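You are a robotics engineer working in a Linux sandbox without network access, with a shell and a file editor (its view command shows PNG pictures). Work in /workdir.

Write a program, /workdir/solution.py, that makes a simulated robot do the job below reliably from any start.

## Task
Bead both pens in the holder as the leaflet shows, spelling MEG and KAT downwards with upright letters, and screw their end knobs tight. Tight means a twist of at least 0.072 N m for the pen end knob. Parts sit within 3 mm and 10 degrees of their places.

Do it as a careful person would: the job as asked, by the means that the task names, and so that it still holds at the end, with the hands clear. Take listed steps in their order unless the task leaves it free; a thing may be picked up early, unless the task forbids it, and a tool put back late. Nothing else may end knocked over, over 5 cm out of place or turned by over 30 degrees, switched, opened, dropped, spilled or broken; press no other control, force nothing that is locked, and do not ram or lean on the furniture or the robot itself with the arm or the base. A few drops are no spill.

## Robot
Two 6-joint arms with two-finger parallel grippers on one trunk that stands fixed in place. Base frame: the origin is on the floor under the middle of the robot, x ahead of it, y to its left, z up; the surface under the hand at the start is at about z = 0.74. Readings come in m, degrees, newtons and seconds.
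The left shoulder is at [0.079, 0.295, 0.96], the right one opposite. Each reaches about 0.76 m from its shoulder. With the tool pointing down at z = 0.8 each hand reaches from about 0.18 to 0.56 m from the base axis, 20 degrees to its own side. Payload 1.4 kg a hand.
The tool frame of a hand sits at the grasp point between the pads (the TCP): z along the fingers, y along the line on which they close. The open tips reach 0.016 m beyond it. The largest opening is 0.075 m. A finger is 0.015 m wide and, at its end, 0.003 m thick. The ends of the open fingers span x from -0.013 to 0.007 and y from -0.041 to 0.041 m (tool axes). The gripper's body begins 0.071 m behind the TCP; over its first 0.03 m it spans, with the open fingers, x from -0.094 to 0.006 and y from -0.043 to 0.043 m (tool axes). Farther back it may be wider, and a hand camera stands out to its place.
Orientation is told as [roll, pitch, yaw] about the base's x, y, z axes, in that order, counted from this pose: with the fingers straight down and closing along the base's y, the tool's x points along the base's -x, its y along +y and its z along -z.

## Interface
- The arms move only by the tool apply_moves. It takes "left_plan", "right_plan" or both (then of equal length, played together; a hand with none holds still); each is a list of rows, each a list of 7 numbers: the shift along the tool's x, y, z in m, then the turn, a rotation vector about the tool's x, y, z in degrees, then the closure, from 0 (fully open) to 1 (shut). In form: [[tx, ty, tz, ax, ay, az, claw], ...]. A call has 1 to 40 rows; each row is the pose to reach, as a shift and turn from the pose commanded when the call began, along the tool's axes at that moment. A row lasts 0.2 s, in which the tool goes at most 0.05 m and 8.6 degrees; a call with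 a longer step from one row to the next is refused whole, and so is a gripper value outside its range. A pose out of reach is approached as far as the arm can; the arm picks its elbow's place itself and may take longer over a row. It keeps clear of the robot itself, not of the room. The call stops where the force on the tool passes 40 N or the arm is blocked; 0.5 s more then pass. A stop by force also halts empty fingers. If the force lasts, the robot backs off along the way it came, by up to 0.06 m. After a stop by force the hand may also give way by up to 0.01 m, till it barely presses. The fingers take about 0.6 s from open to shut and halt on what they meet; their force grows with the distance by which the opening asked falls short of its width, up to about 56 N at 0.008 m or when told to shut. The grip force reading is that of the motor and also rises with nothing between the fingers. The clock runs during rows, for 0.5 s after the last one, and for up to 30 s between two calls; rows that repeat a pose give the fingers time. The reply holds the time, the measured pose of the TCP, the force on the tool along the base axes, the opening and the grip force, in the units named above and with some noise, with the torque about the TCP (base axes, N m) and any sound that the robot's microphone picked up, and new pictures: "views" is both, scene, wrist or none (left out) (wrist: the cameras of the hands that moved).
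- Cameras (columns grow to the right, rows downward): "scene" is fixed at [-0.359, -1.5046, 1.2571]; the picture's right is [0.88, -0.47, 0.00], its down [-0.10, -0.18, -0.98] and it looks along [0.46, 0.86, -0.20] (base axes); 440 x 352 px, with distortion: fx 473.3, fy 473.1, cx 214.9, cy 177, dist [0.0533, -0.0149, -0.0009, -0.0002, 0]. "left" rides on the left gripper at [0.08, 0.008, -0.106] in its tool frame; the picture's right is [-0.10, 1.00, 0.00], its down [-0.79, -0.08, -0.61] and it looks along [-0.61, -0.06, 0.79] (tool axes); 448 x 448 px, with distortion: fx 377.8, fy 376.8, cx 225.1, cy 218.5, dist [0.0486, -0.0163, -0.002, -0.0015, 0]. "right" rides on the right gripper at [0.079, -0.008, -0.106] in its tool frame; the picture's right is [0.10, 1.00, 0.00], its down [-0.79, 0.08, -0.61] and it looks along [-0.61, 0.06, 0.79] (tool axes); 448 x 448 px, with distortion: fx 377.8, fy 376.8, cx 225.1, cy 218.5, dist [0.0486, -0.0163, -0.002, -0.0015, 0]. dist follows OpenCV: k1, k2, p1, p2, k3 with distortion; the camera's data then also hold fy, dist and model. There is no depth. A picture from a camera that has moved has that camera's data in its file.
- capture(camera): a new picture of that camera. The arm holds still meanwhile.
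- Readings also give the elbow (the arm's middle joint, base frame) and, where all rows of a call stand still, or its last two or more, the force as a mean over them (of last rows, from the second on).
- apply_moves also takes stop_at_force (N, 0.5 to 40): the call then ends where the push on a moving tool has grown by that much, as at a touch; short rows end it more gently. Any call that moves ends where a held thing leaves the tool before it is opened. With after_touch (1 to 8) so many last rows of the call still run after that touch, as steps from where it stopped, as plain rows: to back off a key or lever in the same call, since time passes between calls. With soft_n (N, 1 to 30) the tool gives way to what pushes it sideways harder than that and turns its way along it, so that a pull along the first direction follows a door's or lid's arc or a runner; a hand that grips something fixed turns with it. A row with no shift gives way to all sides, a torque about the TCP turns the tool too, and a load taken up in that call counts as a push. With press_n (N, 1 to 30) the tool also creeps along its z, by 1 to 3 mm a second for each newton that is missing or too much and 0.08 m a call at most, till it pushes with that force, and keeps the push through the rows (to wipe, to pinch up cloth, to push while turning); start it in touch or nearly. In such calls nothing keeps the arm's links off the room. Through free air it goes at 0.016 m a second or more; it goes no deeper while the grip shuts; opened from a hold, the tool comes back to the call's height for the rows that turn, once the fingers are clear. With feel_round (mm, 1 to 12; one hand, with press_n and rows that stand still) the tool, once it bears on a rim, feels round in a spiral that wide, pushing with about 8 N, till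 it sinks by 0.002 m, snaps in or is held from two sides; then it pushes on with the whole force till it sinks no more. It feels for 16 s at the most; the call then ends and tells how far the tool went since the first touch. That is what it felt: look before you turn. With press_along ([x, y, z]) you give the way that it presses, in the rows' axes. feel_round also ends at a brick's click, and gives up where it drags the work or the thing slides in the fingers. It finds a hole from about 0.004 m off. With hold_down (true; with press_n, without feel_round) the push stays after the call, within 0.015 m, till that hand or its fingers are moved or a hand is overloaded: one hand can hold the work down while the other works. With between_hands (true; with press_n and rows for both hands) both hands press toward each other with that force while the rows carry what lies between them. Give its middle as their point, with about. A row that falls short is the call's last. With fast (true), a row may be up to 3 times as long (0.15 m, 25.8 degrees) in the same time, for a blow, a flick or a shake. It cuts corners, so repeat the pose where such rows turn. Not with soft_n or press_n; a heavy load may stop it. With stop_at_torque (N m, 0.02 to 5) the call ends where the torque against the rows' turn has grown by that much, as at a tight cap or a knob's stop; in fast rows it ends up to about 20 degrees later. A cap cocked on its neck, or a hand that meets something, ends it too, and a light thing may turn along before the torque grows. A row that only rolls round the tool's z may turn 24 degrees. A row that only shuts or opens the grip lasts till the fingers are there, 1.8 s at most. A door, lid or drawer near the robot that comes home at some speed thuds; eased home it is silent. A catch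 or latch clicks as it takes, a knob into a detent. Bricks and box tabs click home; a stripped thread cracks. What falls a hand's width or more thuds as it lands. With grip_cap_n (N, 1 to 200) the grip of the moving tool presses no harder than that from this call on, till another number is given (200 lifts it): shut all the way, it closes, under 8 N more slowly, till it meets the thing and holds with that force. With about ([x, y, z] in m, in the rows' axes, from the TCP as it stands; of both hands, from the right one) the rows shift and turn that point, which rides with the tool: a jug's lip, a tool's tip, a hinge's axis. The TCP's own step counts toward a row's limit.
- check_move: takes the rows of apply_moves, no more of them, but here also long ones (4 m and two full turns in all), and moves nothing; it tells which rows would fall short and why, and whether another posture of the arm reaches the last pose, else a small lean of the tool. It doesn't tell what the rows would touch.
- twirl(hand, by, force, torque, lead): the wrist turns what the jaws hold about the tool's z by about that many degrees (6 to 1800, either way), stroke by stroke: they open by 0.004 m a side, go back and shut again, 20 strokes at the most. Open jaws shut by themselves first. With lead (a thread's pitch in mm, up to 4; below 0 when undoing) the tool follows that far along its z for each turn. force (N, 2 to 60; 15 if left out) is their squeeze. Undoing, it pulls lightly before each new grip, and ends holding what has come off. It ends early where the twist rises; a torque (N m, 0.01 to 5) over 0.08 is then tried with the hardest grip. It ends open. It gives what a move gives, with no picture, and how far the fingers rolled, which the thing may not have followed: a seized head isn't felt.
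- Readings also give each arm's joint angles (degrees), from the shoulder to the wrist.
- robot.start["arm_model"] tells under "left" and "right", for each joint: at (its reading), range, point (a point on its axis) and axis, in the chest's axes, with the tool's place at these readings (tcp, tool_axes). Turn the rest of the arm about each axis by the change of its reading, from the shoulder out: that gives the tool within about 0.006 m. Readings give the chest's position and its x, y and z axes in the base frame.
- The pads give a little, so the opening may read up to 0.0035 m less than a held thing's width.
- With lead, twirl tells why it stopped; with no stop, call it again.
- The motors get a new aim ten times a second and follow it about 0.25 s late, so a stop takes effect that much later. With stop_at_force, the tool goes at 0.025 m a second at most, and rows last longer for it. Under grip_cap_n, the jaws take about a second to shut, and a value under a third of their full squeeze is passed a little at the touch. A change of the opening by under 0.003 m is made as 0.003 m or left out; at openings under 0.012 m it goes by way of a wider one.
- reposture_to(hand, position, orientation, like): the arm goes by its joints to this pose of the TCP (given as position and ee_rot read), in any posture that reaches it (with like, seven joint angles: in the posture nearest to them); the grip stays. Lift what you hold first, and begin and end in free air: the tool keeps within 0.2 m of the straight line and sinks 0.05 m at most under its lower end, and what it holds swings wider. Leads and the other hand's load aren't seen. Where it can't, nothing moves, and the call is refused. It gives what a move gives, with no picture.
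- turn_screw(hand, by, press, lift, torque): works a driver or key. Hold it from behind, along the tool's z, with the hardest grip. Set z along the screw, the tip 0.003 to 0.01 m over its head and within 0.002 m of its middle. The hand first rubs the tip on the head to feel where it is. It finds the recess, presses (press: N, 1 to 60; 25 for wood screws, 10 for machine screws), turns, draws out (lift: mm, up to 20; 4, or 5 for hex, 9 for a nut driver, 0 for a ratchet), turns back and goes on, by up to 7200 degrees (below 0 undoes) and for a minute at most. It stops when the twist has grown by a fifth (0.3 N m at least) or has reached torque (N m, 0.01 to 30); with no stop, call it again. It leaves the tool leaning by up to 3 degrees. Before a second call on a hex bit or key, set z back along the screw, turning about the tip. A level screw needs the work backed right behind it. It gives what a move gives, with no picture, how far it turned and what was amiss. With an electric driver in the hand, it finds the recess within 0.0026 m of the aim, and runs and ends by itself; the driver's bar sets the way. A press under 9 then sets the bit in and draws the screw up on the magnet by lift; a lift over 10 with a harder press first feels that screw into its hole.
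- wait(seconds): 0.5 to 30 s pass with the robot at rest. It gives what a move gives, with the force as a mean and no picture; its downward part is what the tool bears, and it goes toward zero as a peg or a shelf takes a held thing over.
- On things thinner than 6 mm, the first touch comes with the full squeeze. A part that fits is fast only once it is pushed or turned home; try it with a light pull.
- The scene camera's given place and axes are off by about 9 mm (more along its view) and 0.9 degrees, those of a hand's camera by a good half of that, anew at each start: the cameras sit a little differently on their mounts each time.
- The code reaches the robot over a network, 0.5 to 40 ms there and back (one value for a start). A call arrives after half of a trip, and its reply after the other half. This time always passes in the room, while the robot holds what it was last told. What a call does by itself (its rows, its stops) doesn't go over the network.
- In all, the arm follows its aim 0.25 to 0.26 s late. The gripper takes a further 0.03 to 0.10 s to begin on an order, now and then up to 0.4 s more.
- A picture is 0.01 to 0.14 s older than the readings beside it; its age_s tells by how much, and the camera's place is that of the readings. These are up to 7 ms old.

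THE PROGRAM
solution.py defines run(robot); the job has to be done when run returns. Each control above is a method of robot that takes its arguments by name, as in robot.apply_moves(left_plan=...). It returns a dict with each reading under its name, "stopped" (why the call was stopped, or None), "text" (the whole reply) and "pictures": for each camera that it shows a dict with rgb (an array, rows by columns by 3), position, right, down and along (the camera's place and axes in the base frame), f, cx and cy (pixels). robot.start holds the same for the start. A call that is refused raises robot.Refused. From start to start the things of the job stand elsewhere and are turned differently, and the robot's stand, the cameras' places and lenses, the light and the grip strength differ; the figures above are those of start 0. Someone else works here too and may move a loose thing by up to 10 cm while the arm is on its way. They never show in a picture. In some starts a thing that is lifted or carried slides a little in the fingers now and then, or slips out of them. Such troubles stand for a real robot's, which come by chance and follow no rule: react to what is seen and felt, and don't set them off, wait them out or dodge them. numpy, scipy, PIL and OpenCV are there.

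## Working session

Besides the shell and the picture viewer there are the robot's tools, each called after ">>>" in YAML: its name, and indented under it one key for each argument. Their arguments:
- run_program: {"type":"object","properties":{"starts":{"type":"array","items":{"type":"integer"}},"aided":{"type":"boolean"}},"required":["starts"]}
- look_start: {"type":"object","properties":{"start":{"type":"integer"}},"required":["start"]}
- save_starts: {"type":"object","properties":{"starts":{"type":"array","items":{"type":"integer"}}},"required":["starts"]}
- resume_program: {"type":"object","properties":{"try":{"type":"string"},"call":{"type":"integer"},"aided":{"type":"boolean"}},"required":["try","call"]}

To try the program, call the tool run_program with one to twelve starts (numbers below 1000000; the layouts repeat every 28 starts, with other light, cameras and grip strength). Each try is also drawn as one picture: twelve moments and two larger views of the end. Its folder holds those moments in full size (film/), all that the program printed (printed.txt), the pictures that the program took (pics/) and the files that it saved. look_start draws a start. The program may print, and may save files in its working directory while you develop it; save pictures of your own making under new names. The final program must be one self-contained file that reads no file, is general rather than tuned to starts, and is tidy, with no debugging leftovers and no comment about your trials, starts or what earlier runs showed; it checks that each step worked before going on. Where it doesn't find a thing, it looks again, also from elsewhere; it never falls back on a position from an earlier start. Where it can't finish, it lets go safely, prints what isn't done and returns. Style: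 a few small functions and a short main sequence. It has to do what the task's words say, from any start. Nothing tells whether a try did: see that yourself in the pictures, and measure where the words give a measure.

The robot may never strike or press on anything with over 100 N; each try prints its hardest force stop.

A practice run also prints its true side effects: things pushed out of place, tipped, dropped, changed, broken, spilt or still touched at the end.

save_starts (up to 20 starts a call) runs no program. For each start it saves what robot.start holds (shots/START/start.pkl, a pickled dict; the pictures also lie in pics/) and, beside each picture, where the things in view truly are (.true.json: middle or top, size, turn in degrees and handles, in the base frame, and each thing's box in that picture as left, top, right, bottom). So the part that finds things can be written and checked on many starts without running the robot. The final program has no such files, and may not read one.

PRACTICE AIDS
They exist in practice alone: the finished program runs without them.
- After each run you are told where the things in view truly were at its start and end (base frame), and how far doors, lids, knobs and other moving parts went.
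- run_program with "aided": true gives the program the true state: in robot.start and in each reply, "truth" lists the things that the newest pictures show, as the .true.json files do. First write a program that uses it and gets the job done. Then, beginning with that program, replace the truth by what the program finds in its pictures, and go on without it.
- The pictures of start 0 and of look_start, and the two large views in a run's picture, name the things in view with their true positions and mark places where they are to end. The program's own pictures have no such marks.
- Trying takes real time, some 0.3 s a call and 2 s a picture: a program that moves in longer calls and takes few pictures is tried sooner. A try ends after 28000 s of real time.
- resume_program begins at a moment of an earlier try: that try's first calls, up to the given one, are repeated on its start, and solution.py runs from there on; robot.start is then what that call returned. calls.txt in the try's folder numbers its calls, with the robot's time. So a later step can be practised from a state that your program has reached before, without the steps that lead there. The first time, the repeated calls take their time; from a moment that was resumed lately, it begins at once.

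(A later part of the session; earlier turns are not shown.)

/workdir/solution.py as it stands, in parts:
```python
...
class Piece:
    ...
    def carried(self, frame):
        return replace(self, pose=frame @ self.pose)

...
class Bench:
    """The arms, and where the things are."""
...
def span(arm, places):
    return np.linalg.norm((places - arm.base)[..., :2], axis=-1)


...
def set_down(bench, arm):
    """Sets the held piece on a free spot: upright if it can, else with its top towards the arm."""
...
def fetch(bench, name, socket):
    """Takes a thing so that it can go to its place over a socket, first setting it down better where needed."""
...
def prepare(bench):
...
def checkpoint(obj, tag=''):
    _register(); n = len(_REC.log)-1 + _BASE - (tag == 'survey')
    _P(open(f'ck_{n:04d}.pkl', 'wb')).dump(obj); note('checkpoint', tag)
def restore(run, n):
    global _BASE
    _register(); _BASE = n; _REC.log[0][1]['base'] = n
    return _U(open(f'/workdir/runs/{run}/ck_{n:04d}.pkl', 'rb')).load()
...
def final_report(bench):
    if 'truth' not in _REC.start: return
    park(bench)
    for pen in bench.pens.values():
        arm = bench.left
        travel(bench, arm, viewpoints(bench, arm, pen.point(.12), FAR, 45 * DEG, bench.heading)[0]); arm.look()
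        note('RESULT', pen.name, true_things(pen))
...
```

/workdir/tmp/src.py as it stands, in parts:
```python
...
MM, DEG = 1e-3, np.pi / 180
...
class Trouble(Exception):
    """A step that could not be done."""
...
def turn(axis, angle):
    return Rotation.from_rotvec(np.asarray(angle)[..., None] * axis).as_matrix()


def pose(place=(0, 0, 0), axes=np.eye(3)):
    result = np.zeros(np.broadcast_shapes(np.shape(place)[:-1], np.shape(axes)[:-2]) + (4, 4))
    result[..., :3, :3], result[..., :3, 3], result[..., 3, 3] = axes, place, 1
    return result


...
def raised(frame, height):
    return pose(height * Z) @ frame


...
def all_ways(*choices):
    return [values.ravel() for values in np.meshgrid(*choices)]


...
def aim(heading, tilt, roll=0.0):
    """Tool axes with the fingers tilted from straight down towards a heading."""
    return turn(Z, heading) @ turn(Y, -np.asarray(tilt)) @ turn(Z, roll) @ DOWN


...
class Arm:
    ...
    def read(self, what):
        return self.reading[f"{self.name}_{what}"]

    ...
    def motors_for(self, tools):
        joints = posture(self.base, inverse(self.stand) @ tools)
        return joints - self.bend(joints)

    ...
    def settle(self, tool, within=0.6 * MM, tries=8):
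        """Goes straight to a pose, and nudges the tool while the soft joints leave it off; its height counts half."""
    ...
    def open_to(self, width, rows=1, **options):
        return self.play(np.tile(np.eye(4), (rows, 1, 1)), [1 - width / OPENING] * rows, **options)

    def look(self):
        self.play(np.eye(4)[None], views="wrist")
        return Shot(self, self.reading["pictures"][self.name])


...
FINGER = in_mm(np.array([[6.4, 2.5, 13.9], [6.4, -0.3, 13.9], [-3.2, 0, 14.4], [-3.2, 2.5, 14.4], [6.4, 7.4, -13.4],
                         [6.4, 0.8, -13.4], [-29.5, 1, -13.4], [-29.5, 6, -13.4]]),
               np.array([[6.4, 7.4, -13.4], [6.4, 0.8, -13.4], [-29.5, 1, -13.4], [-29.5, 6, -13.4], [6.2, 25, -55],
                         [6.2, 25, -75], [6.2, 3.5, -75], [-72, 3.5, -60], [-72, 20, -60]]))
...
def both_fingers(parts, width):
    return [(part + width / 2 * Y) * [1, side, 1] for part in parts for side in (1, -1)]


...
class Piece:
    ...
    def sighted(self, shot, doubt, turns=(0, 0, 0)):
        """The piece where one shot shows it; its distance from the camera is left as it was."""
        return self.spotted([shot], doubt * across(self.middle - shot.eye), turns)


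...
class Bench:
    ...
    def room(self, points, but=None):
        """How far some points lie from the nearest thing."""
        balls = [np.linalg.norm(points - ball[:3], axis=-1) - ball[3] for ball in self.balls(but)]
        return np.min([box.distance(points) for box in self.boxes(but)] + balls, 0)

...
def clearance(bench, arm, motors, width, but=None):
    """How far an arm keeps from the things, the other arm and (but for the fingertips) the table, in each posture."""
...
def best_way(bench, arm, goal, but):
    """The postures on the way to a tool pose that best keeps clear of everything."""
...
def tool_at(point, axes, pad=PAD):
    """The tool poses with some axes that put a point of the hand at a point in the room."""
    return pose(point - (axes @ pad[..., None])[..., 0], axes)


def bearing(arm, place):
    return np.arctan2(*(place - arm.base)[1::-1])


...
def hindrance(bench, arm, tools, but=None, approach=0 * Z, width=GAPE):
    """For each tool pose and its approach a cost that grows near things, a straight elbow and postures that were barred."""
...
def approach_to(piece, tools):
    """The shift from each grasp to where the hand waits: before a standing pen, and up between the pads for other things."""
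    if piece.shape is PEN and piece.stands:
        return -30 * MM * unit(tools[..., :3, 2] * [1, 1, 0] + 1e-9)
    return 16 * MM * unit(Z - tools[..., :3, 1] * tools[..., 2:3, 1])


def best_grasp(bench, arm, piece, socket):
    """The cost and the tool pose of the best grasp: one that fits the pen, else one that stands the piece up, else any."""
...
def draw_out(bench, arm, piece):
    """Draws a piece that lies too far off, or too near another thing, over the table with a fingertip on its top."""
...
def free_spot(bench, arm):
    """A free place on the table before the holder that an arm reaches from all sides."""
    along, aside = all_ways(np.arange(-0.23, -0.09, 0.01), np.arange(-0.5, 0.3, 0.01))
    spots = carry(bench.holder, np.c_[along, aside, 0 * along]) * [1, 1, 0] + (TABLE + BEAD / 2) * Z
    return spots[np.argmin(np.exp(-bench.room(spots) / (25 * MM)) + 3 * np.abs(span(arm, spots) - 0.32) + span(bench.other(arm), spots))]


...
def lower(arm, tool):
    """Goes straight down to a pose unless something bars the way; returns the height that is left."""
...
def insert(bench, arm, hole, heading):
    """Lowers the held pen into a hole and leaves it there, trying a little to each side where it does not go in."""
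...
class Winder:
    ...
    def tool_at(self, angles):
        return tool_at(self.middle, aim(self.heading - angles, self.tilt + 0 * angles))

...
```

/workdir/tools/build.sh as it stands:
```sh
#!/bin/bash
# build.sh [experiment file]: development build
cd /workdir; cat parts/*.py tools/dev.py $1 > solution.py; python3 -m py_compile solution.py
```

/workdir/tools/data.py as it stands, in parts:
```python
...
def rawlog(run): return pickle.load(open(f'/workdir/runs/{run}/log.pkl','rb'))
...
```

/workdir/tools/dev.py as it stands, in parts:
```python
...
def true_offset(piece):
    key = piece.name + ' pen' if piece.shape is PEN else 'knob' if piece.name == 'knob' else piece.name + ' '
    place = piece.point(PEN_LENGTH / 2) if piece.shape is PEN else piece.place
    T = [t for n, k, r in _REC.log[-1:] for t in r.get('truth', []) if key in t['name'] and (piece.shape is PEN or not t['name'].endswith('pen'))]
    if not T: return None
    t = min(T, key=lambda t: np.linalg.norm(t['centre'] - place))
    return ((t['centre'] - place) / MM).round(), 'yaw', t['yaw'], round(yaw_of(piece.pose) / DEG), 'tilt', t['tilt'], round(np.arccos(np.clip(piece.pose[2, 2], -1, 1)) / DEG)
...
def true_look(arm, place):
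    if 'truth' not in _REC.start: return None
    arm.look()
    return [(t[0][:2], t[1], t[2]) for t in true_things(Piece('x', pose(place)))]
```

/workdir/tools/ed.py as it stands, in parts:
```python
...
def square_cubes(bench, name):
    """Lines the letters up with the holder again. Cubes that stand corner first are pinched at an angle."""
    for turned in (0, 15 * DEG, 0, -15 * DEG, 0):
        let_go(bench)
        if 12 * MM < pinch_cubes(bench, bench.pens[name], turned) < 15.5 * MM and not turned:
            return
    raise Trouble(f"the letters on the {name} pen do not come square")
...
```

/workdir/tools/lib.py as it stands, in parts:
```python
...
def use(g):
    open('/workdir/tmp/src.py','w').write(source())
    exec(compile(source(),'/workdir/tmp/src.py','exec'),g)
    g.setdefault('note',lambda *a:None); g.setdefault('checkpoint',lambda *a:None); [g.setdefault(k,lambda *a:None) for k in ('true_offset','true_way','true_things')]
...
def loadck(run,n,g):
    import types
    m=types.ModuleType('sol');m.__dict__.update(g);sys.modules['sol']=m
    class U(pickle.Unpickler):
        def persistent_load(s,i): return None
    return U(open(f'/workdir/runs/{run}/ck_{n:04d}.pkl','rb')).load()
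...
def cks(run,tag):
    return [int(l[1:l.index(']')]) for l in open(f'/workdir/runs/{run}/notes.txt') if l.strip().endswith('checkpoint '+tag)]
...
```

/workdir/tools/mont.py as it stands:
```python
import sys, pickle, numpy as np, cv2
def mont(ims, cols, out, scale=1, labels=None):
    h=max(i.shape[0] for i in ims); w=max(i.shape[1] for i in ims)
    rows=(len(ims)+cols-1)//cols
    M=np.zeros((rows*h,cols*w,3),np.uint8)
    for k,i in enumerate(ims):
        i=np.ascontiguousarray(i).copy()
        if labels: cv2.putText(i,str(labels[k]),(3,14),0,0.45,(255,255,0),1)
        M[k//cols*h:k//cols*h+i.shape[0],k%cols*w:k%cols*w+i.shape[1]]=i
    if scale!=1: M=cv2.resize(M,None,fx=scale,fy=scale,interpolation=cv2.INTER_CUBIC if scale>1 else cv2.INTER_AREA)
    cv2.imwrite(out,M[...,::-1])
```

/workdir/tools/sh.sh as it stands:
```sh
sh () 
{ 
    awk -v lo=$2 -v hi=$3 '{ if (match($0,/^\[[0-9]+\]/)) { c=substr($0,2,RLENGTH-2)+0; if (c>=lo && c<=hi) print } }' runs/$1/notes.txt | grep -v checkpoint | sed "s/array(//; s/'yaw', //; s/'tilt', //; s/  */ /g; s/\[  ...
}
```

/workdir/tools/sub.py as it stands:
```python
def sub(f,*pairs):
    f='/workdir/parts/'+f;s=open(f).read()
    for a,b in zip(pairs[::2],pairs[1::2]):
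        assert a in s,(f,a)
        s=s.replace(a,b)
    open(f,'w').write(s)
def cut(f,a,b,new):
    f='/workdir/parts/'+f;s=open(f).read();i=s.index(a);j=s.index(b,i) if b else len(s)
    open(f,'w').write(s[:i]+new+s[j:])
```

```bash
cd /workdir; sed -i "s|f='/workdir/parts/'+f;|f='/workdir/parts/'+f.removesuffix('.py')+'.py';|" tools/sub.py; cat >> tools/ed.py <<'E'
cut('65_grasp','def draw_out(','def free_spot(','''def draw_out(bench, arm, piece):
    """Rakes a piece that lies too far off, or too near another thing, over the table with the fingertips hooked over it."""
    headings, tilts, rolls = all_ways(np.arange(-60, 61, 10) * DEG, np.arange(20, 76, 2.5) * DEG, np.arange(-75, 76, 15) * DEG)
    axes, corners = aim(bearing(arm, piece.place) + headings, tilts, rolls), np.vstack(both_fingers(FINGER[:1], 0))
    ahead = turn(Z, bearing(arm, piece.place) + headings) @ X
    tools = tool_at(piece.place + HOOK * ahead + 2 * MM * Z, axes, corners[np.argmin(axes[:, 2] @ corners.T, 1)])
    paths = piece.place - np.linspace(0.3, 1, 6)[:, None, None] * RAKE * ahead
    costs = hindrance(bench, arm, tools, piece, 15 * MM * Z, width=0) + np.exp(-bench.room(paths, piece) / (12 * MM)).sum(0)
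    costs += 2 * headings ** 2 + 0.3 * rolls ** 2 + tilts
    best = np.argmin(costs)
    note('draw', piece.name, round(costs[best], 1), 'h/t/r', (np.array([headings[best], tilts[best], rolls[best]]) / DEG).round(), arm.motors_for(tools[best]) / DEG)
    if costs[best] == np.inf:
        raise Trouble(f"the {piece.name} piece lies out of reach")
    arm.claw = 0.4
    travel(bench, arm, raised(tools[best], 25 * MM))
    tool = pose(piece.sighted(arm.look(), 1.5 * MM).place - piece.place) @ tools[best]
    arm.open_to(0)
    arm.settle(raised(tool, 8 * MM), within=MM)
    note('  over', ((tool - tools[best])[:3, 3] / MM).round(1), ((arm.tool - tool)[:3, 3] / MM).round(1), true_look(arm, piece.place))
    for share in np.linspace(0, 1, 5):
        arm.settle(pose(-share * RAKE * ahead[best]) @ tool, within=2 * MM, tries=2)
        note('  drawn', ((arm.tool - tool)[:3, 3] / MM).round(1), arm.read('force'), true_look(arm, piece.place) and 0, true_offset(piece))
    arm.settle(raised(arm.tool, 25 * MM), within=3 * MM)
    piece.pose = pose(paths[-1, best], piece.pose[:3, :3])


''')
sub('65_grasp','GAPE, SLID = 28 * MM, 2.8 * MM\n','GAPE, SLID, HOOK, RAKE = np.array([28, 2.8, 12, 80]) * MM\n')
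E
cd tools && python ed.py; cd ..; cat > tmp/q5.py <<'E'
import sys; sys.path.insert(0,'tools')
from lib import *
from data import rawlog
use(globals())
note=lambda *a:print(*a)
class Stop(Exception): pass
def travel(*a,**k): raise Stop
for run,c,c2 in (('029_start95',773,780),('029_start122',478,485)):
    c=max(k for k in cks(run,'step') if k<=c2); b,n=loadck(run,c,globals()); _,p,seen=loadck(run,c2,globals())
    b.pieces=[q for q in b.pieces if np.linalg.norm(q.place-seen.place)>.015]+[seen]
    b.left.reading=b.right.reading=rawlog(run)[c2][2]
    for HOOK in (0,.008,.012,.016):
        try: draw_out(b,b.right,seen)
        except (Stop,Trouble) as e: print(HOOK,repr(e))
# L9 route
run='029_start121'; b,n=loadck(run,228,globals()); b.left.reading=b.right.reading=rawlog(run)[235][2]; _,p,seen=loadck(run,235,globals())
b.pieces=[q for q in b.pieces if np.linalg.norm(q.place-seen.place)>.015]+[seen]
cost,tool=best_grasp(b,b.left,seen,b.sockets['teal']); b.left.claw=.627
m=best_way(b,b.left,pose(approach_to(seen,tool))@tool,seen); print(clearance(b,b.left,m[::40],.045,seen).round(3))
E
python tmp/q5.py
```

```text
draw white 2.0 h/t/r [-10.  63. -75.] [  17.5957   84.7625  -47.8022 -100.3896   -5.6001  -78.9842]
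0 Stop()
draw white 2.3 h/t/r [10. 63. 75.] [ 21.8223  88.6075 -56.0026 -96.113    8.3813  78.2976]
0.008 Stop()
draw white 2.6 h/t/r [10. 65. 75.] [ 21.8236  89.7528 -56.0987 -99.6869   8.5235  77.9882]
0.012 Stop()
draw white 2.9 h/t/r [20. 65. 75.] [ 19.3631  91.0002 -59.0547 -96.7835  19.7562  83.5569]
0.016 Stop()
draw orange 2.7 h/t/r [20. 63. 60.] [  8.0399  87.1314 -54.4971 -92.2878  20.4401  73.1296]
0 Stop()
draw orange 3.8 h/t/r [30. 65. 75.] [  5.8595  91.2802 -59.0913 -91.8471  31.6489  93.5483]
0.008 Stop()
draw orange 6.5 h/t/r [30. 68. 75.] [  5.8712  92.7256 -59.7078 -95.4827  32.2777  92.1354]
0.012 Stop()
draw orange 12.9 h/t/r [-10.  68. -75.] [  6.9036  93.4682 -60.2493 -99.3835  -5.3513 -74.9605]
0.016 Stop()
  grasp left black 3.3 h/t/r/twist/lean [-87.  45.   0.   0.  45.]
[0.013 0.019 0.029 0.039 0.047 0.056 0.065 0.074 0.083 0.092 0.101 0.091 0.084 0.084 0.085 0.076 0.091 0.125 0.147 0.175 0.168 0.17  0.161 0.141 0.12  0.099 0.079 0.061 0.046 0.028]
```

```bash
cd /workdir; grep "checkpoint step" runs/029_start122/notes.txt | tail -1; cat > tools/exp30.py <<'E'
def experiment(robot):
    if robot.start['t'] > 100:
        bench, n = restore('029_start122', 1466)
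        for arm in bench.arms: arm.reading = robot.start
        for name in ('teal', 'pink'): square_cubes(bench, name)
        return final_report(bench)
    bench = Bench(robot); prepare(bench)
    note('STEP'); checkpoint((bench, 14), 'step')
    far = max([p for p in bench.pieces if p.name in ('white', 'orange') and not p.crowded and np.linalg.norm(p.place - bench.holder[:3, 3]) < .45], key=lambda p: span(bench.right, p.place))
    bench.pieces = [p for p in bench.pieces if p is far or p.name != far.name]
    try:
        arm = fetch(bench, far.name, bench.sockets['pink']); note('GOT', arm.name, true_offset(arm.held.carried(arm.tool)))
        set_down(bench, arm)
    except Trouble as t: note('TROUBLE', t)
E
tools/build.sh tools/exp30.py; python -c "import ast;ast.parse(open('solution.py').read())"
```

```text
[1466] checkpoint step
```

>>> run_program:
  starts: [11,39,67,95,10,122]
  aided: true

```text
start 11: the program ran to its end; ended at 155 s after 83 calls; force stops 0; side effects: none; picture: runs/030_start11/film.png
truly, at the start (base frame, m): pink pen middle [0.567, 0.341, 0.823], turned -97.0 degrees; white round bead middle [0.404, 0.156, 0.747], turned 26.0 degrees; green letter bead middle [0.412, -0.068, 0.747], turned -99.0 degrees; yellow letter bead middle [0.499, -0.164, 0.747], turned 107.0 degrees; red letter bead middle [0.468, 0.086, 0.747], turned 4.0 degrees; white round bead middle [0.758, -0.045, 0.747], turned 16.0 degrees; teal pen middle [0.499, 0.352, 0.823], turned -97.0 degrees; black round bead middle [0.676, 0.027, 0.747], turned -32.0 degrees; blue letter bead middle [0.443, -0.03, 0.747], turned 58.0 degrees; purple letter bead middle [0.665, 0.24, 0.747], turned 87.0 degrees; orange letter bead middle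 [0.614, -0.161, 0.747], turned -63.0 degrees; black round bead middle [0.63, -0.004, 0.755], turned 99.0 degrees; pen end knob middle [0.492, 0.045, 0.748], turned 13.0 degrees; pen end knob middle [0.503, -0.112, 0.756], turned 90.0 degrees; brown leather cuff middle [0.58, -0.312, 0.759], turned 0.0 degrees; pen rack middle [0.532, 0.345, 0.76], turned -97.0 degrees
truly, at the end (base frame, m): pink pen middle [0.567, 0.341, 0.823], turned -97.0 degrees; white round bead middle [0.404, 0.156, 0.747], turned 26.0 degrees; green letter bead middle [0.412, -0.068, 0.747], turned -99.0 degrees; yellow letter bead middle [0.499, -0.164, 0.747], turned 107.0 degrees; red letter bead middle [0.468, 0.086, 0.747], turned 4.0 degrees; white round bead middle [0.772, -0.052, 0.748], turned 74.0 degrees; teal pen middle [0.499, 0.352, 0.823], turned -97.0 degrees; black round bead middle [0.676, 0.027, 0.747], turned -32.0 degrees; blue letter bead middle [0.443, -0.03, 0.747], turned 58.0 degrees; purple letter bead middle [0.665, 0.24, 0.747], turned 87.0 degrees; orange letter bead middle [0.614, -0.161, 0.747], turned -63.0 degrees; black round bead middle [0.63, -0.004, 0.755], turned 99.0 degrees; pen end knob middle [0.492, 0.045, 0.748], turned 13.0 degrees; pen end knob middle [0.503, -0.112, 0.756], turned 90.0 degrees; pink letter bead middle [0.617, -0.074, 0.755], turned -90.0 degrees; bead peg board middle [0.56, -0.055, 0.746], turned -90.0 degrees
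real 468 s; 322 MB; pictures 38

start 39: the program ran to its end; ended at 210 s after 104 calls; force stops 0; side effects: none; picture: runs/030_start39/film.png
truly, at the start (base frame, m): pink pen middle [0.567, 0.341, 0.823], turned -97.0 degrees; white round bead middle [0.404, 0.156, 0.747], turned 26.0 degrees; green letter bead middle [0.412, -0.068, 0.747], turned -100.0 degrees; yellow letter bead middle [0.499, -0.164, 0.747], turned 107.0 degrees; red letter bead middle [0.468, 0.086, 0.747], turned 4.0 degrees; white round bead middle [0.758, -0.046, 0.747], turned 16.0 degrees; teal pen middle [0.499, 0.352, 0.823], turned -97.0 degrees; black round bead middle [0.676, 0.026, 0.747], turned -32.0 degrees; blue letter bead middle [0.443, -0.03, 0.747], turned 58.0 degrees; purple letter bead middle [0.665, 0.239, 0.747], turned 87.0 degrees; orange letter bead middle [0.614, -0.161, 0.747], turned -63.0 degrees; black round bead middle [0.63, -0.004, 0.755], turned 99.0 degrees; pen end knob middle [0.492, 0.045, 0.748], turned 13.0 degrees; pen end knob middle [0.503, -0.112, 0.756], turned 90.0 degrees; pen rack middle [0.532, 0.345, 0.76], turned -97.0 degrees; brown leather cuff middle [0.58, -0.312, 0.759], turned 0.0 degrees
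truly, at the end (base frame, m): pink pen middle [0.567, 0.341, 0.823], turned -97.0 degrees; white round bead middle [0.404, 0.156, 0.747], turned 26.0 degrees; green letter bead middle [0.412, -0.068, 0.747], turned -100.0 degrees; yellow letter bead middle [0.499, -0.164, 0.747], turned 107.0 degrees; red letter bead middle [0.468, 0.086, 0.747], turned 4.0 degrees; white round bead middle [0.758, -0.046, 0.747], turned 16.0 degrees; teal pen middle [0.499, 0.352, 0.823], turned -97.0 degrees; black round bead middle [0.676, 0.026, 0.747], turned -32.0 degrees; blue letter bead middle [0.443, -0.03, 0.747], turned 58.0 degrees; purple letter bead middle [0.665, 0.239, 0.747], turned 87.0 degrees; orange letter bead middle [0.324, 0.112, 0.747], turned -36.0 degrees; black round bead middle [0.63, -0.004, 0.755], turned 99.0 degrees; pen end knob middle [0.492, 0.045, 0.748], turned 13.0 degrees; pen end knob middle [0.503, -0.112, 0.756], turned 90.0 degrees; teal round bead middle [0.541, -0.036, 0.755], turned 90.0 degrees; bead peg board middle [0.56, -0.055, 0.746], turned -90.0 degrees
real 518 s; 323 MB; pictures 43

start 67: the program ran to its end; ended at 264 s after 146 calls; force stops 0; side effects: none; picture: runs/030_start67/film.png
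truly, at the start (base frame, m): pink pen middle [0.567, 0.341, 0.823], turned -97.0 degrees; white round bead middle [0.404, 0.156, 0.747], turned 26.0 degrees; green letter bead middle [0.412, -0.068, 0.747], turned -99.0 degrees; yellow letter bead middle [0.499, -0.164, 0.747], turned 107.0 degrees; red letter bead middle [0.468, 0.086, 0.747], turned 4.0 degrees; white round bead middle [0.758, -0.045, 0.747], turned 16.0 degrees; teal pen middle [0.499, 0.352, 0.823], turned -97.0 degrees; black round bead middle [0.676, 0.027, 0.747], turned -32.0 degrees; blue letter bead middle [0.443, -0.03, 0.747], turned 58.0 degrees; purple letter bead middle [0.665, 0.24, 0.747], turned 87.0 degrees; orange letter bead middle [0.614, -0.161, 0.747], turned -63.0 degrees; black round bead middle [0.63, -0.004, 0.755], turned 99.0 degrees; pen end knob middle [0.492, 0.045, 0.748], turned 13.0 degrees; pen end knob middle [0.503, -0.112, 0.756], turned 90.0 degrees; pen rack middle [0.532, 0.345, 0.76], turned -97.0 degrees; brown leather cuff middle [0.58, -0.312, 0.759], turned 0.0 degrees
truly, at the end (base frame, m): pink pen middle [0.567, 0.341, 0.823], turned -97.0 degrees; white round bead middle [0.404, 0.156, 0.747], turned 26.0 degrees; green letter bead middle [0.412, -0.068, 0.747], turned -99.0 degrees; yellow letter bead middle [0.499, -0.164, 0.747], turned 107.0 degrees; red letter bead middle [0.468, 0.086, 0.747], turned 4.0 degrees; white round bead middle [0.324, 0.111, 0.747], turned 71.0 degrees; teal pen middle [0.499, 0.352, 0.823], turned -97.0 degrees; black round bead middle [0.676, 0.027, 0.747], turned -32.0 degrees; blue letter bead middle [0.443, -0.03, 0.747], turned 58.0 degrees; purple letter bead middle [0.665, 0.24, 0.747], turned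 87.0 degrees; orange letter bead middle [0.614, -0.161, 0.747], turned -63.0 degrees; black round bead middle [0.63, -0.004, 0.755], turned 99.0 degrees; pen end knob middle [0.492, 0.045, 0.748], turned 13.0 degrees; pen end knob middle [0.503, -0.112, 0.756], turned 90.0 degrees; teal round bead middle [0.541, -0.036, 0.755], turned 90.0 degrees; bead peg board middle [0.56, -0.055, 0.746], turned -90.0 degrees
real 595 s; 323 MB; pictures 53

start 95: the program ran to its end; ended at 265 s after 144 calls; force stops 0; side effects: none; picture: runs/030_start95/film.png
truly, at the start (base frame, m): pink pen middle [0.567, 0.341, 0.823], turned -97.0 degrees; white round bead middle [0.404, 0.156, 0.747], turned 26.0 degrees; green letter bead middle [0.412, -0.068, 0.747], turned -99.0 degrees; yellow letter bead middle [0.499, -0.164, 0.747], turned 107.0 degrees; red letter bead middle [0.468, 0.086, 0.747], turned 4.0 degrees; white round bead middle [0.758, -0.045, 0.747], turned 16.0 degrees; teal pen middle [0.499, 0.352, 0.823], turned -97.0 degrees; black round bead middle [0.676, 0.027, 0.747], turned -32.0 degrees; blue letter bead middle [0.443, -0.03, 0.747], turned 58.0 degrees; purple letter bead middle [0.665, 0.24, 0.747], turned 87.0 degrees; orange letter bead middle [0.614, -0.161, 0.747], turned -63.0 degrees; black round bead middle [0.63, -0.004, 0.755], turned 99.0 degrees; pen end knob middle [0.492, 0.045, 0.748], turned 13.0 degrees; pen end knob middle [0.503, -0.112, 0.756], turned 90.0 degrees; pen rack middle [0.532, 0.345, 0.76], turned -97.0 degrees; brown leather cuff middle [0.58, -0.312, 0.759], turned 0.0 degrees
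truly, at the end (base frame, m): pink pen middle [0.567, 0.341, 0.823], turned -97.0 degrees; white round bead middle [0.404, 0.156, 0.747], turned 26.0 degrees; green letter bead middle [0.412, -0.068, 0.747], turned -99.0 degrees; yellow letter bead middle [0.499, -0.164, 0.747], turned 107.0 degrees; red letter bead middle [0.468, 0.086, 0.747], turned 4.0 degrees; white round bead middle [0.325, 0.11, 0.747], turned 61.0 degrees; teal pen middle [0.499, 0.352, 0.823], turned -97.0 degrees; black round bead middle [0.676, 0.027, 0.747], turned -32.0 degrees; blue letter bead middle [0.443, -0.03, 0.747], turned 58.0 degrees; purple letter bead middle [0.665, 0.24, 0.747], turned 87.0 degrees; orange letter bead middle [0.614, -0.161, 0.747], turned -63.0 degrees; black round bead middle [0.63, -0.004, 0.755], turned 99.0 degrees; pen end knob middle [0.492, 0.045, 0.748], turned 13.0 degrees; pen end knob middle [0.503, -0.112, 0.756], turned 90.0 degrees; teal round bead middle [0.541, -0.036, 0.755], turned 90.0 degrees; bead peg board middle [0.56, -0.055, 0.746], turned -90.0 degrees
real 617 s; 322 MB; pictures 53

start 10: the program ran to its end; ended at 262 s after 136 calls; force stops 0; side effects: none; picture: runs/030_start10/film.png
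truly, at the start (base frame, m): pink pen middle [0.472, 0.21, 0.823], turned -80.0 degrees; white round bead middle [0.483, 0.037, 0.747], turned 99.0 degrees; green letter bead middle [0.378, -0.115, 0.747], turned -81.0 degrees; yellow letter bead middle [0.452, -0.224, 0.747], turned 176.0 degrees; red letter bead middle [0.651, 0.117, 0.747], turned 61.0 degrees; white round bead middle [0.715, -0.117, 0.747], turned -143.0 degrees; teal pen middle [0.404, 0.201, 0.823], turned -80.0 degrees; black round bead middle [0.581, 0.282, 0.747], turned 6.0 degrees; blue letter bead middle [0.394, -0.037, 0.747], turned 173.0 degrees; purple letter bead middle [0.375, 0.11, 0.747], turned 121.0 degrees; orange letter bead middle [0.778, -0.179, 0.747], turned 65.0 degrees; black round bead middle [0.386, 0.001, 0.747], turned -12.0 degrees; pen end knob middle [0.645, -0.004, 0.748], turned 44.0 degrees; pen end knob middle [0.581, -0.137, 0.756], turned 170.0 degrees; pen rack middle [0.438, 0.204, 0.76], turned -80.0 degrees; brown leather cuff middle [0.58, -0.362, 0.759], turned 0.0 degrees
truly, at the end (base frame, m): pink pen middle [0.472, 0.21, 0.823], turned -80.0 degrees; white round bead middle [0.483, 0.037, 0.747], turned 99.0 degrees; green letter bead middle [0.378, -0.115, 0.747], turned -81.0 degrees; yellow letter bead middle [0.452, -0.224, 0.747], turned 176.0 degrees; red letter bead middle [0.651, 0.117, 0.747], turned 61.0 degrees; white round bead middle [0.715, -0.117, 0.747], turned -143.0 degrees; teal pen middle [0.404, 0.201, 0.823], turned -80.0 degrees; black round bead middle [0.581, 0.282, 0.747], turned 6.0 degrees; blue letter bead middle [0.394, -0.037, 0.747], turned 173.0 degrees; purple letter bead middle [0.375, 0.11, 0.747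], turned 121.0 degrees; orange letter bead middle [0.322, 0.053, 0.747], turned 139.0 degrees; black round bead middle [0.386, 0.001, 0.747], turned -12.0 degrees; pen end knob middle [0.645, -0.004, 0.748], turned 44.0 degrees; pen end knob middle [0.581, -0.137, 0.756], turned 170.0 degrees; pen rack middle [0.438, 0.204, 0.76], turned -80.0 degrees; teal round bead middle [0.583, -0.107, 0.755], turned 92.0 degrees
real 593 s; 322 MB; pictures 53

start 122: the program ran to its end; ended at 258 s after 135 calls; force stops 0; side effects: none; picture: runs/030_start122/film.png
truly, at the start (base frame, m): pink pen middle [0.472, 0.21, 0.823], turned -80.0 degrees; white round bead middle [0.483, 0.037, 0.747], turned 99.0 degrees; green letter bead middle [0.378, -0.115, 0.747], turned -81.0 degrees; yellow letter bead middle [0.452, -0.224, 0.747], turned 176.0 degrees; red letter bead middle [0.651, 0.117, 0.747], turned 61.0 degrees; white round bead middle [0.715, -0.117, 0.747], turned -143.0 degrees; teal pen middle [0.404, 0.201, 0.823], turned -80.0 degrees; black round bead middle [0.581, 0.282, 0.747], turned 6.0 degrees; blue letter bead middle [0.394, -0.037, 0.747], turned 173.0 degrees; purple letter bead middle [0.375, 0.11, 0.747], turned 121.0 degrees; orange letter bead middle [0.778, -0.179, 0.747], turned 65.0 degrees; black round bead middle [0.386, 0.001, 0.747], turned -12.0 degrees; pen end knob middle [0.645, -0.004, 0.748], turned 44.0 degrees; pen end knob middle [0.581, -0.137, 0.756], turned 170.0 degrees; pen rack middle [0.438, 0.204, 0.76], turned -80.0 degrees; brown leather cuff middle [0.58, -0.362, 0.759], turned 0.0 degrees
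truly, at the end (base frame, m): pink pen middle [0.472, 0.21, 0.823], turned -80.0 degrees; white round bead middle [0.483, 0.037, 0.747], turned 99.0 degrees; green letter bead middle [0.378, -0.115, 0.747], turned -81.0 degrees; yellow letter bead middle [0.452, -0.224, 0.747], turned 176.0 degrees; red letter bead middle [0.651, 0.117, 0.747], turned 61.0 degrees; white round bead middle [0.715, -0.117, 0.747], turned -143.0 degrees; teal pen middle [0.404, 0.201, 0.823], turned -80.0 degrees; blue letter bead middle [0.394, -0.037, 0.747], turned 173.0 degrees; purple letter bead middle [0.375, 0.11, 0.747], turned 121.0 degrees; orange letter bead middle [0.322, 0.053, 0.747], turned 137.0 degrees; black round bead middle [0.386, 0.001, 0.747], turned -12.0 degrees; pen end knob middle [0.645, -0.004, 0.748], turned 44.0 degrees; pen end knob middle [0.581, -0.137, 0.756], turned 170.0 degrees; pen rack middle [0.438, 0.204, 0.76], turned -80.0 degrees; teal round bead middle [0.583, -0.107, 0.755], turned 92.0 degrees; bead peg board middle [0.603, -0.125, 0.746], turned -88.0 degrees
real 608 s; 322 MB; pictures 53
```

>>> resume_program:
  try: "029_start122"
  call: 1466
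  aided: true

```text
start 122: the program ran to its end; ended at 2452 s after 43 calls; force stops 3, the hardest at 49 N; side effects: none; picture: runs/031_start122/film.png
truly, at the start (base frame, m): pink pen middle [0.472, 0.21, 0.823], turned -80.0 degrees; white round bead middle [0.483, 0.037, 0.747], turned 99.0 degrees; green letter bead middle [0.378, -0.115, 0.747], turned -81.0 degrees; yellow letter bead middle [0.452, -0.224, 0.747], turned 176.0 degrees; red letter bead middle [0.651, 0.117, 0.747], turned 61.0 degrees; white round bead middle [0.715, -0.117, 0.747], turned -143.0 degrees; teal pen middle [0.404, 0.201, 0.823], turned -80.0 degrees; black round bead middle [0.581, 0.282, 0.747], turned 6.0 degrees; blue letter bead middle [0.394, -0.037, 0.747], turned 173.0 degrees; purple letter bead middle [0.375, 0.11, 0.747], turned 121.0 degrees; orange letter bead middle [0.778, -0.179, 0.747], turned 65.0 degrees; black round bead middle [0.386, 0.001, 0.747], turned -12.0 degrees; pen end knob middle [0.645, -0.004, 0.748], turned 44.0 degrees; pen end knob middle [0.581, -0.137, 0.756], turned 170.0 degrees; pen rack middle [0.438, 0.204, 0.76], turned -80.0 degrees; brown leather cuff middle [0.58, -0.362, 0.759], turned 0.0 degrees
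truly, at the end (base frame, m): pink pen middle [0.555, 0.14, 0.823], turned -84.0 degrees; white round bead middle [0.555, 0.141, 0.831], turned 102.0 degrees; green letter bead middle [0.555, 0.14, 0.845], turned 0.0 degrees; yellow letter bead middle [0.555, 0.14, 0.859], turned -90.0 degrees; red letter bead middle [0.555, 0.141, 0.873], turned 89.0 degrees; white round bead middle [0.711, -0.124, 0.747], turned -159.0 degrees; teal pen middle [0.554, 0.06, 0.823], turned -152.0 degrees; black round bead middle [0.554, 0.06, 0.831], turned -1.0 degrees; blue letter bead middle [0.554, 0.06, 0.845], turned -91.0 degrees; purple letter bead middle [0.554, 0.06, 0.859], turned 179.0 degrees; orange letter bead middle [0.553, 0.06, 0.873], turned -178.0 degrees; black round bead middle [0.552, 0.061, 0.887], turned 103.0 degrees; pen end knob middle [0.645, -0.004, 0.748], turned 44.0 degrees; pen end knob middle [0.581, -0.137, 0.756], turned 170.0 degrees; pen rack middle [0.438, 0.204, 0.76], turned -80.0 degrees; teal round bead middle [0.583, -0.107, 0.755], turned 92.0 degrees
real 81 s; 175 MB; pictures 14
```

```bash
cd /workdir; grep "pinch\|measure left\|measure right\|RESULT\|TROUBLE" runs/031_start122/notes.txt | sed "s/array(//; s/  */ /g; s/'//g; s/\.0)/)/g" | cut -c1-190; for s in 11 39 67 95 10 122; do echo == $s; awk '/STEP/{f=1} f' runs/030_start$s/notes.txt | grep "draw\|over\|examine\|TROUBLE\|GOT\|shut 200\|Error" | sed "s/array(//; s/  */ /g; s/'//g; s/\[ /[/g; s/yaw, //; s/tilt, //" | cut -c1-150 | head -16; done
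```

```text
[1474] measure left [ 4.2 2.8 -2.4] 0.3 true ([-1., 1., 2.]), yaw, -150.0, 0, tilt, 2, 1)
[1479] pinch 9 0.0173 [(te, 0.746, -150), (bl, 0.824, 8), (bl, 0.838, -82), (pu, 0.852, -165), (or, 0.867, 153), (bl, 0.881, 119)]
[1481] pinch 200 0.0134 [(te, 0.746, -152), (bl, 0.824, -1), (bl, 0.838, -91), (pu, 0.852, 179), (or, 0.868, -178), (bl, 0.882, 103)]
[1484] pinched [(te, 0.746, -152), (bl, 0.824, -1), (bl, 0.838, -91), (pu, 0.852, 179), (or, 0.866, -178), (bl, 0.88, 103)]
[1491] measure left [ 3.5 0.1 -2.2] 0.34 true ([-2., 0., 2.]), yaw, -84.0, 0, tilt, 0, 0)
[1499] pinch 9 0.0138 [(pi, 0.746, -84), (wh, 0.824, 102), (gr, 0.838, 0), (ye, 0.852, -89), (re, 0.866, 89)]
[1501] pinch 200 0.0134 [(pi, 0.746, -84), (wh, 0.824, 102), (gr, 0.838, 0), (ye, 0.852, -89), (re, 0.866, 89)]
[1504] pinched [(pi, 0.746, -84), (wh, 0.824, 102), (gr, 0.838, 0), (ye, 0.852, -90), (re, 0.866, 89)]
[1507] RESULT teal [(teal, 0.746, -152.0, 1), (black, 0.824, -1.0, 1), (blue, 0.838, -91.0, 1), (purple, 0.852, 179.0, 1), (orange, 0.866, -178.0, 1), (black, 0.88, 103.0, 1)]
[1509] RESULT pink [(pink, 0.746, -84.0, 0), (white, 0.824, 102.0, 0), (green, 0.838, 0.0, 0), (yellow, 0.852, -90.0, 0), (red, 0.866, 89.0, 0)]
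== 11
[70] examine white -> white [0.7485 -0.0513 0.7481] [-8.3 -1.3 0.9] up 1.0 0.6 true ([9., 6., -1.]), 16.0, 0, 0, 0)
[81] shut 200 0.0 29.5
[83] TROUBLE the white piece is not in the fingers
== 39
[70] examine orange -> orange [0.613 -0.1653 0.7454] [-0.6 0.2 0.5] up 1.0 0.86 true ([1., 4., 2.]), -63.0, 27, 0, 0)
[78] shut 200 0.0129 51.3
[91] examine orange -> orange [0.3188 -0.114 0.7473] [-1.8 -3. 0. ] up 1.0 0.82 true ([3., 3., -0.]), -52.0, 38, 0, 0)
[98] shut 200 0.0133 50.6
[100] GOT left ([2., 4., -1.]), -52.0, 38, 1, 0)
== 67
[70] examine white -> white [0.752 -0.0492 0.7474] [-3.7 0.8 -0.1] up 1.0 0.6 true ([6., 4., -0.]), 16.0, -1, 0, 0)
[70] draw white 2.7 h/t/r [20. 65. 75.] [19.3403 88.9239 -54.668 -99.0927 19.7968 83.8034]
[77] over [1.6 -2.1 -2.8] [-0.2 0.5 6.8] [(wh, 0.74, 16.0)]
[79] drawn [0. -0.8 1.8] [-13.0, -4.3, 4.9] 0 ([6., 4., -0.]), 16.0, -1, 0, 0)
[83] drawn [-14.7 -11.3 3.1] [1.2, 0.8, 2.4] 0 ([-4., -4., -0.]), 16.0, -1, 1, 0)
[87] drawn [-29.1 -25.7 3.1] [3.8, 1.0, 0.8] [] ([-16., -17., -0.]), 16.0, -1, 0, 0)
[91] drawn [-46. -37.5 2.8] [-2.6, 0.2, 3.8] [] ([-33., -27., -0.]), 15.0, -1, 0, 0)
[95] drawn [-60.2 -52. 2.6] [3.7, 1.9, 2.6] [] ([-46., -42., -0.]), 15.0, -1, 0, 0)
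[106] examine white -> white [0.6889 -0.1025 0.7473] [-1.7 -1.9 -0.1] up 1.0 0.64 true ([6., 5., -0.]), 18.0, -4, 0, 0)
[112] shut 200 0.015 51.2
[131] examine white -> white [0.323 -0.1083 0.7463] [2.1 3. -2.5] up 1.0 0.72 true ([4., 2., 1.]), 43.0, -2, 0, 0)
[140] shut 200 0.0146 51.3
[142] GOT left ([4., 2., 1.]), 45.0, -2, 0, 0)
== 95
[70] examine white -> white [0.7537 -0.0501 0.747 ] [-2.9 -0.4 -0.3] up 1.0 0.57 true ([4., 5., -0.]), 16.0, -2, 0, 0)
[70] draw white 2.9 h/t/r [20. 65. 75.] [19.2763 90.3015 -57.6533 -97.4072 19.9177 83.4213]
[76] over [-1.3 -0.7 -1.9] [-0.4 0.2 6.3] [(wh, 0.74, 16.0)]
[78] drawn [0.3 -0.8 2. ] [-13.6, -4.5, 6.0] 0 ([4., 5., -0.]), 16.0, -2, 0, 0)
[82] drawn [-14.1 -11.7 3.3] [7.8, 1.9, -1.6] 0 ([-7., -3., -0.]), 17.0, -2, 0, 0)
[86] drawn [-29.7 -25.1 2.7] [-0.1, 0.6, 1.8] [] ([-20., -14., -0.]), 17.0, -2, 0, 0)
[89] drawn [-45.6 -37.9 3.3] [0.8, 2.1, 1.8] [] ([-35., -26., -0.]), 16.0, -2, 0, 0)
[92] drawn [-60.4 -51. 2.8] [2.5, 1.7, 0.9] [] ([-50., -39., -0.]), 16.0, -2, 0, 0)
[103] examine white -> white [0.6864 -0.1003 0.747 ] [-5.8 1. -0. ] up 1.0 0.62 true ([7., 6., 0.]), 15.0, -2, 0, 0)
[111] shut 200 0.0147 51.1
[132] examine white -> white [0.3224 -0.1056 0.7479] [1.1 4.7 -1.1] up 1.0 0.71 true ([7., 2., -1.]), 37.0, 0, 0, 0)
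[138] shut 200 0.015 50.9
[140] GOT left ([5., 2., -1.]), 37.0, 0, 0, 0)
== 10
[70] examine orange -> orange [0.777 -0.1802 0.7455] [0.9 1.6 -1.1] up 1.0 0.75 true ([1., 1., 1.]), 65.0, 65, 0, 0)
[70] draw orange 4.5 h/t/r [-20. 63. -75.] [9.4068 90.6534 -59.4621 -90.9499 -16.2091 -81.5407]
[75] over [-1.3 -1.5 0.4] [0.5 -0.1 9.4] [(or, 0.74, 65.0)]
[77] drawn [1.1 1. 1.2] [-13.4, -2.8, 5.5] 0 ([2., 1., 1.]), 64.0, 65, 0, 0)
[80] drawn [-18.5 3.3 2.6] [-7.6, -1.2, 2.4] 0 ([-14., 2., 1.]), 64.0, 65, 0, 0)
[83] drawn [-38.3 7.3 2.7] [-0.8, 0.3, 0.4] [] ([-32., 6., 1.]), 64.0, 65, 0, 0)
[86] drawn [-57.7 11.3 1.9] [2.9, -0.5, 3.0] [] ([-51., 10., 1.]), 64.0, 65, 0, 0)
[88] drawn [-77.8 14.3 2.4] [4.2, 0.3, 0.5] [] ([-71., 14., 1.]), 65.0, 65, 0, 0)
[98] examine orange -> orange [0.7006 -0.1688 0.7453] [2.2 -3.2 -0.2] up 1.0 0.64 true ([-1., 2., 2.]), 65.0, 60, 0, 0)
[104] shut 200 0.0128 59.3
[124] examine orange -> orange [0.3239 -0.0661 0.7446] [0.1 -6.8 -3.9] up 1.0 0.85 true ([-1., 3., 2.]), 132.0, 41, 0, 0)
[130] shut 200 0.0133 58.5
[132] GOT left ([-2., 4., 2.]), 131.0, 41, 0, 0)
== 122
[70] examine orange -> orange [0.7798 -0.1801 0.7439] [2.1 1.9 -2.4] up 1.0 0.81 true ([-2., 1., 3.]), 65.0, -25, 0, 0)
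[70] draw orange 5.1 h/t/r [-20. 63. -75.] [9.3454 91.6412 -61.3806 -90.1728 -16.0259 -81.8362]
[76] over [-3.5 -3.4 -0.7] [0.3 0.8 8.9] [(or, 0.74, 65.0)]
[80] drawn [2.5 0.1 2.2] [3.9, -0.2, -0.3] 0 ([-1., 1., 3.]), 64.0, -25, 0, 0)
[82] drawn [-19.1 3.2 3.5] [9.3, 1.0, -1.6] 0 ([-20., 0., 3.]), 64.0, -25, 0, 0)
[86] drawn [-38.6 7.2 3.3] [8.7, 1.2, -1.5] [] ([-38., 4., 3.]), 64.0, -25, 0, 0)
[89] drawn [-57.8 10.7 2.5] [2.5, 0.0, 2.2] [] ([-57., 7., 3.]), 64.0, -25, 0, 0)
[91] drawn [-78.4 15. 3.5] [5.7, 2.1, -1.3] [] ([-78., 11., 3.]), 64.0, -25, 0, 0)
[101] examine orange -> orange [0.696 -0.1712 0.7443] [-5.2 -5.7 0.4] up 1.0 0.61 true ([-1., 2., 3.]), 64.0, 63, 0, 0)
[107] shut 200 0.0173 59.2
[120] examine orange -> orange [0.322 -0.0759 0.7457] [-1.4 -4.5 -1.5] up 1.0 0.84 true ([0., 3., 1.]), 103.0, 103, 0, 0)
[129] shut 200 0.0134 58.7
[131] GOT left ([-0., 4., 1.]), 103.0, 103, 0, 0)
```

```bash
cd /workdir; cat > tmp/q6.py <<'E'
import sys,glob; sys.path.insert(0,'tools')
from data import rawlog
for f in sorted(glob.glob(f'runs/{sys.argv[1]}*')):
    run=f[5:]; L=rawlog(run)
    for c,(n,k,r) in enumerate(L):
        if c==0: continue
        t=[l for l in r['text'].split('\n') if 'out of reach' in l or 'sound' in l.lower() or 'heard' in l or ('stopped' in l and 'stop_at_force' not in k)]
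        if t and not (run.endswith('121') and c>237): 
            a='left' if 'left_plan' in k else 'right'; print(run[9:],c,a,r[a+'_position'],r[a+'_joint angles'],' | '.join(x[:170] for x in t).replace('(the readings are from after the stop)','').replace('hand out of reach, approached as far as the arm can','OOR'))
E
python tmp/q6.py 029 | cut -c1-260 | head -30; grep "\] piece" runs/030_start39/notes.txt | cut -c1-80 | grep " \[ 0.7\|\[0.7"; source tools/sh.sh; sh 029_start116 1060 1235 | grep -v "grip 18\|rod \|fingers\|views" | cut -c1-140 | head -20
```

```text
116 1204 right [0.513, -0.0418, 0.9134] [36.5, 39.6, 0.0, 71.0, 41.8, 121.7, 44.0] stopped in row 15 (right hand): the held thing left the tool; the commanded pose is now the measured one
121 236 left [0.3589, 0.2794, 0.9072] [-14.3, 40.1, 0.0, 84.4, 91.7, 42.9, -67.7] stopped in row 30 (left hand): the force on the tool passed its limit at 48 N ; the commanded pose is now the measured one
121 237 left [0.3598, 0.2822, 0.9041] [-14.3, 40.0, 0.0, 84.4, 90.9, 43.9, -68.3] left OOR: row 1 (row 1: joint 4 at its end (1 is at the shoulder); short by 0.014 m and 3.0 degrees)
122 495 right [0.3753, -0.3021, 1.1039] [-1.0, 8.9, 0.0, 65.2, 87.6, 85.0, -14.7] right OOR: row 19 (row 19: joint 4 at its end (1 is at the shoulder); short by 0.017 m and 2.0 degrees)
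122 540 right [0.7117, -0.2426, 0.7531] [6.8, 77.8, 0.0, 39.1, 21.5, 103.6, 26.8] stopped in row 1 (right hand): the force on the tool passed its limit at 40 N ; the commanded pose is now the measured one
87 447 right [0.7424, -0.1564, 0.7594] [11.4, 83.1, 0.0, 33.1, 13.9, 99.7, 52.1] stopped in row 1 (right hand): the held thing left the tool; the commanded pose is now the measured one
87 504 left [0.3277, -0.0181, 0.9563] [48.4, 41.6, 0.0, 52.5, 87.6, 99.2, 61.3] left OOR: row 2 (row 2: joint 4 at its end (1 is at the shoulder); short by 0.011 m and 3.0 degrees)
95 792 right [0.3641, -0.2883, 1.1138] [3.3, 6.0, 0.0, 66.3, 87.7, 89.7, -8.9] right OOR: row 20 (row 20: joint 4 at its end (1 is at the shoulder); short by 0.006 m and 1.0 degrees)
95 936 right [0.3599, -0.2705, 1.1135] [7.5, 5.4, 0.0, 67.0, 87.8, 96.6, 12.4] right OOR: row 21 (row 21: joint 4 at its end (1 is at the shoulder); short by 0.029 m and 3.0 degrees)
95 1072 right [0.3125, -0.2822, 1.1148] [5.6, -5.3, 0.0, 77.4, 87.6, 94.4, 7.5] right OOR: row 23 (row 23: joint 4 at its end (1 is at the shoulder); short by 0.019 m and 2.0 degrees)
95 1095 right [0.3117, -0.2818, 1.1143] [5.8, -5.2, 0.0, 77.3, 87.9, 94.6, 7.8] right OOR: row 23 (row 23: joint 4 at its end (1 is at the shoulder); short by 0.02 m and 2.0 degrees)
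95 1214 right [0.3236, -0.2809, 1.1162] [6.9, -3.0, 0.0, 75.0, 87.5, 96.8, 9.4] right OOR: row 23 (row 23: joint 4 at its end (1 is at the shoulder); short by 0.03 m and 3.0 degrees)
[64] piece  knob [ 0.7599 -0.05    0.7473] up 0.0 0.79
[1066] twist 0 0.031 [('te', 0.746, -90.0), ('bl', 0.824, 130.0), ('bl', 0.838, 6.0), ('pu', 0.852, -84.0), ('or', 0.866, 101.0), ('bl', 0.8
[1068] eased [('te', 0.746, -90.0), ('bl', 0.824, 130.0), ('bl', 0.838, 6.0), ('pu', 0.852, -84.0), ('or', 0.866, 101.0), ('bl', 0.88, -28.0
[1206] TROUBLE the hand was stopped while turning the knob
[1213] measure right [0.4 -0.1 -0.5] 0.45 true ([1., -5., 0.]), -90.0, 0, 2, 1)
[1219] grip 0 0.0281
[1229] twist 0 0.015 [('te', 0.746, -90.0), ('bl', 0.824, 125.0), ('bl', 0.838, 1.0), ('pu', 0.852, -89.0), ('or', 0.866, 96.0), ('bl', 0.87
[1231] eased [('te', 0.746, -90.0), ('bl', 0.824, 125.0), ('bl', 0.838, 1.0), ('pu', 0.852, -89.0), ('or', 0.866, 96.0), ('bl', 0.879, -30.0
```

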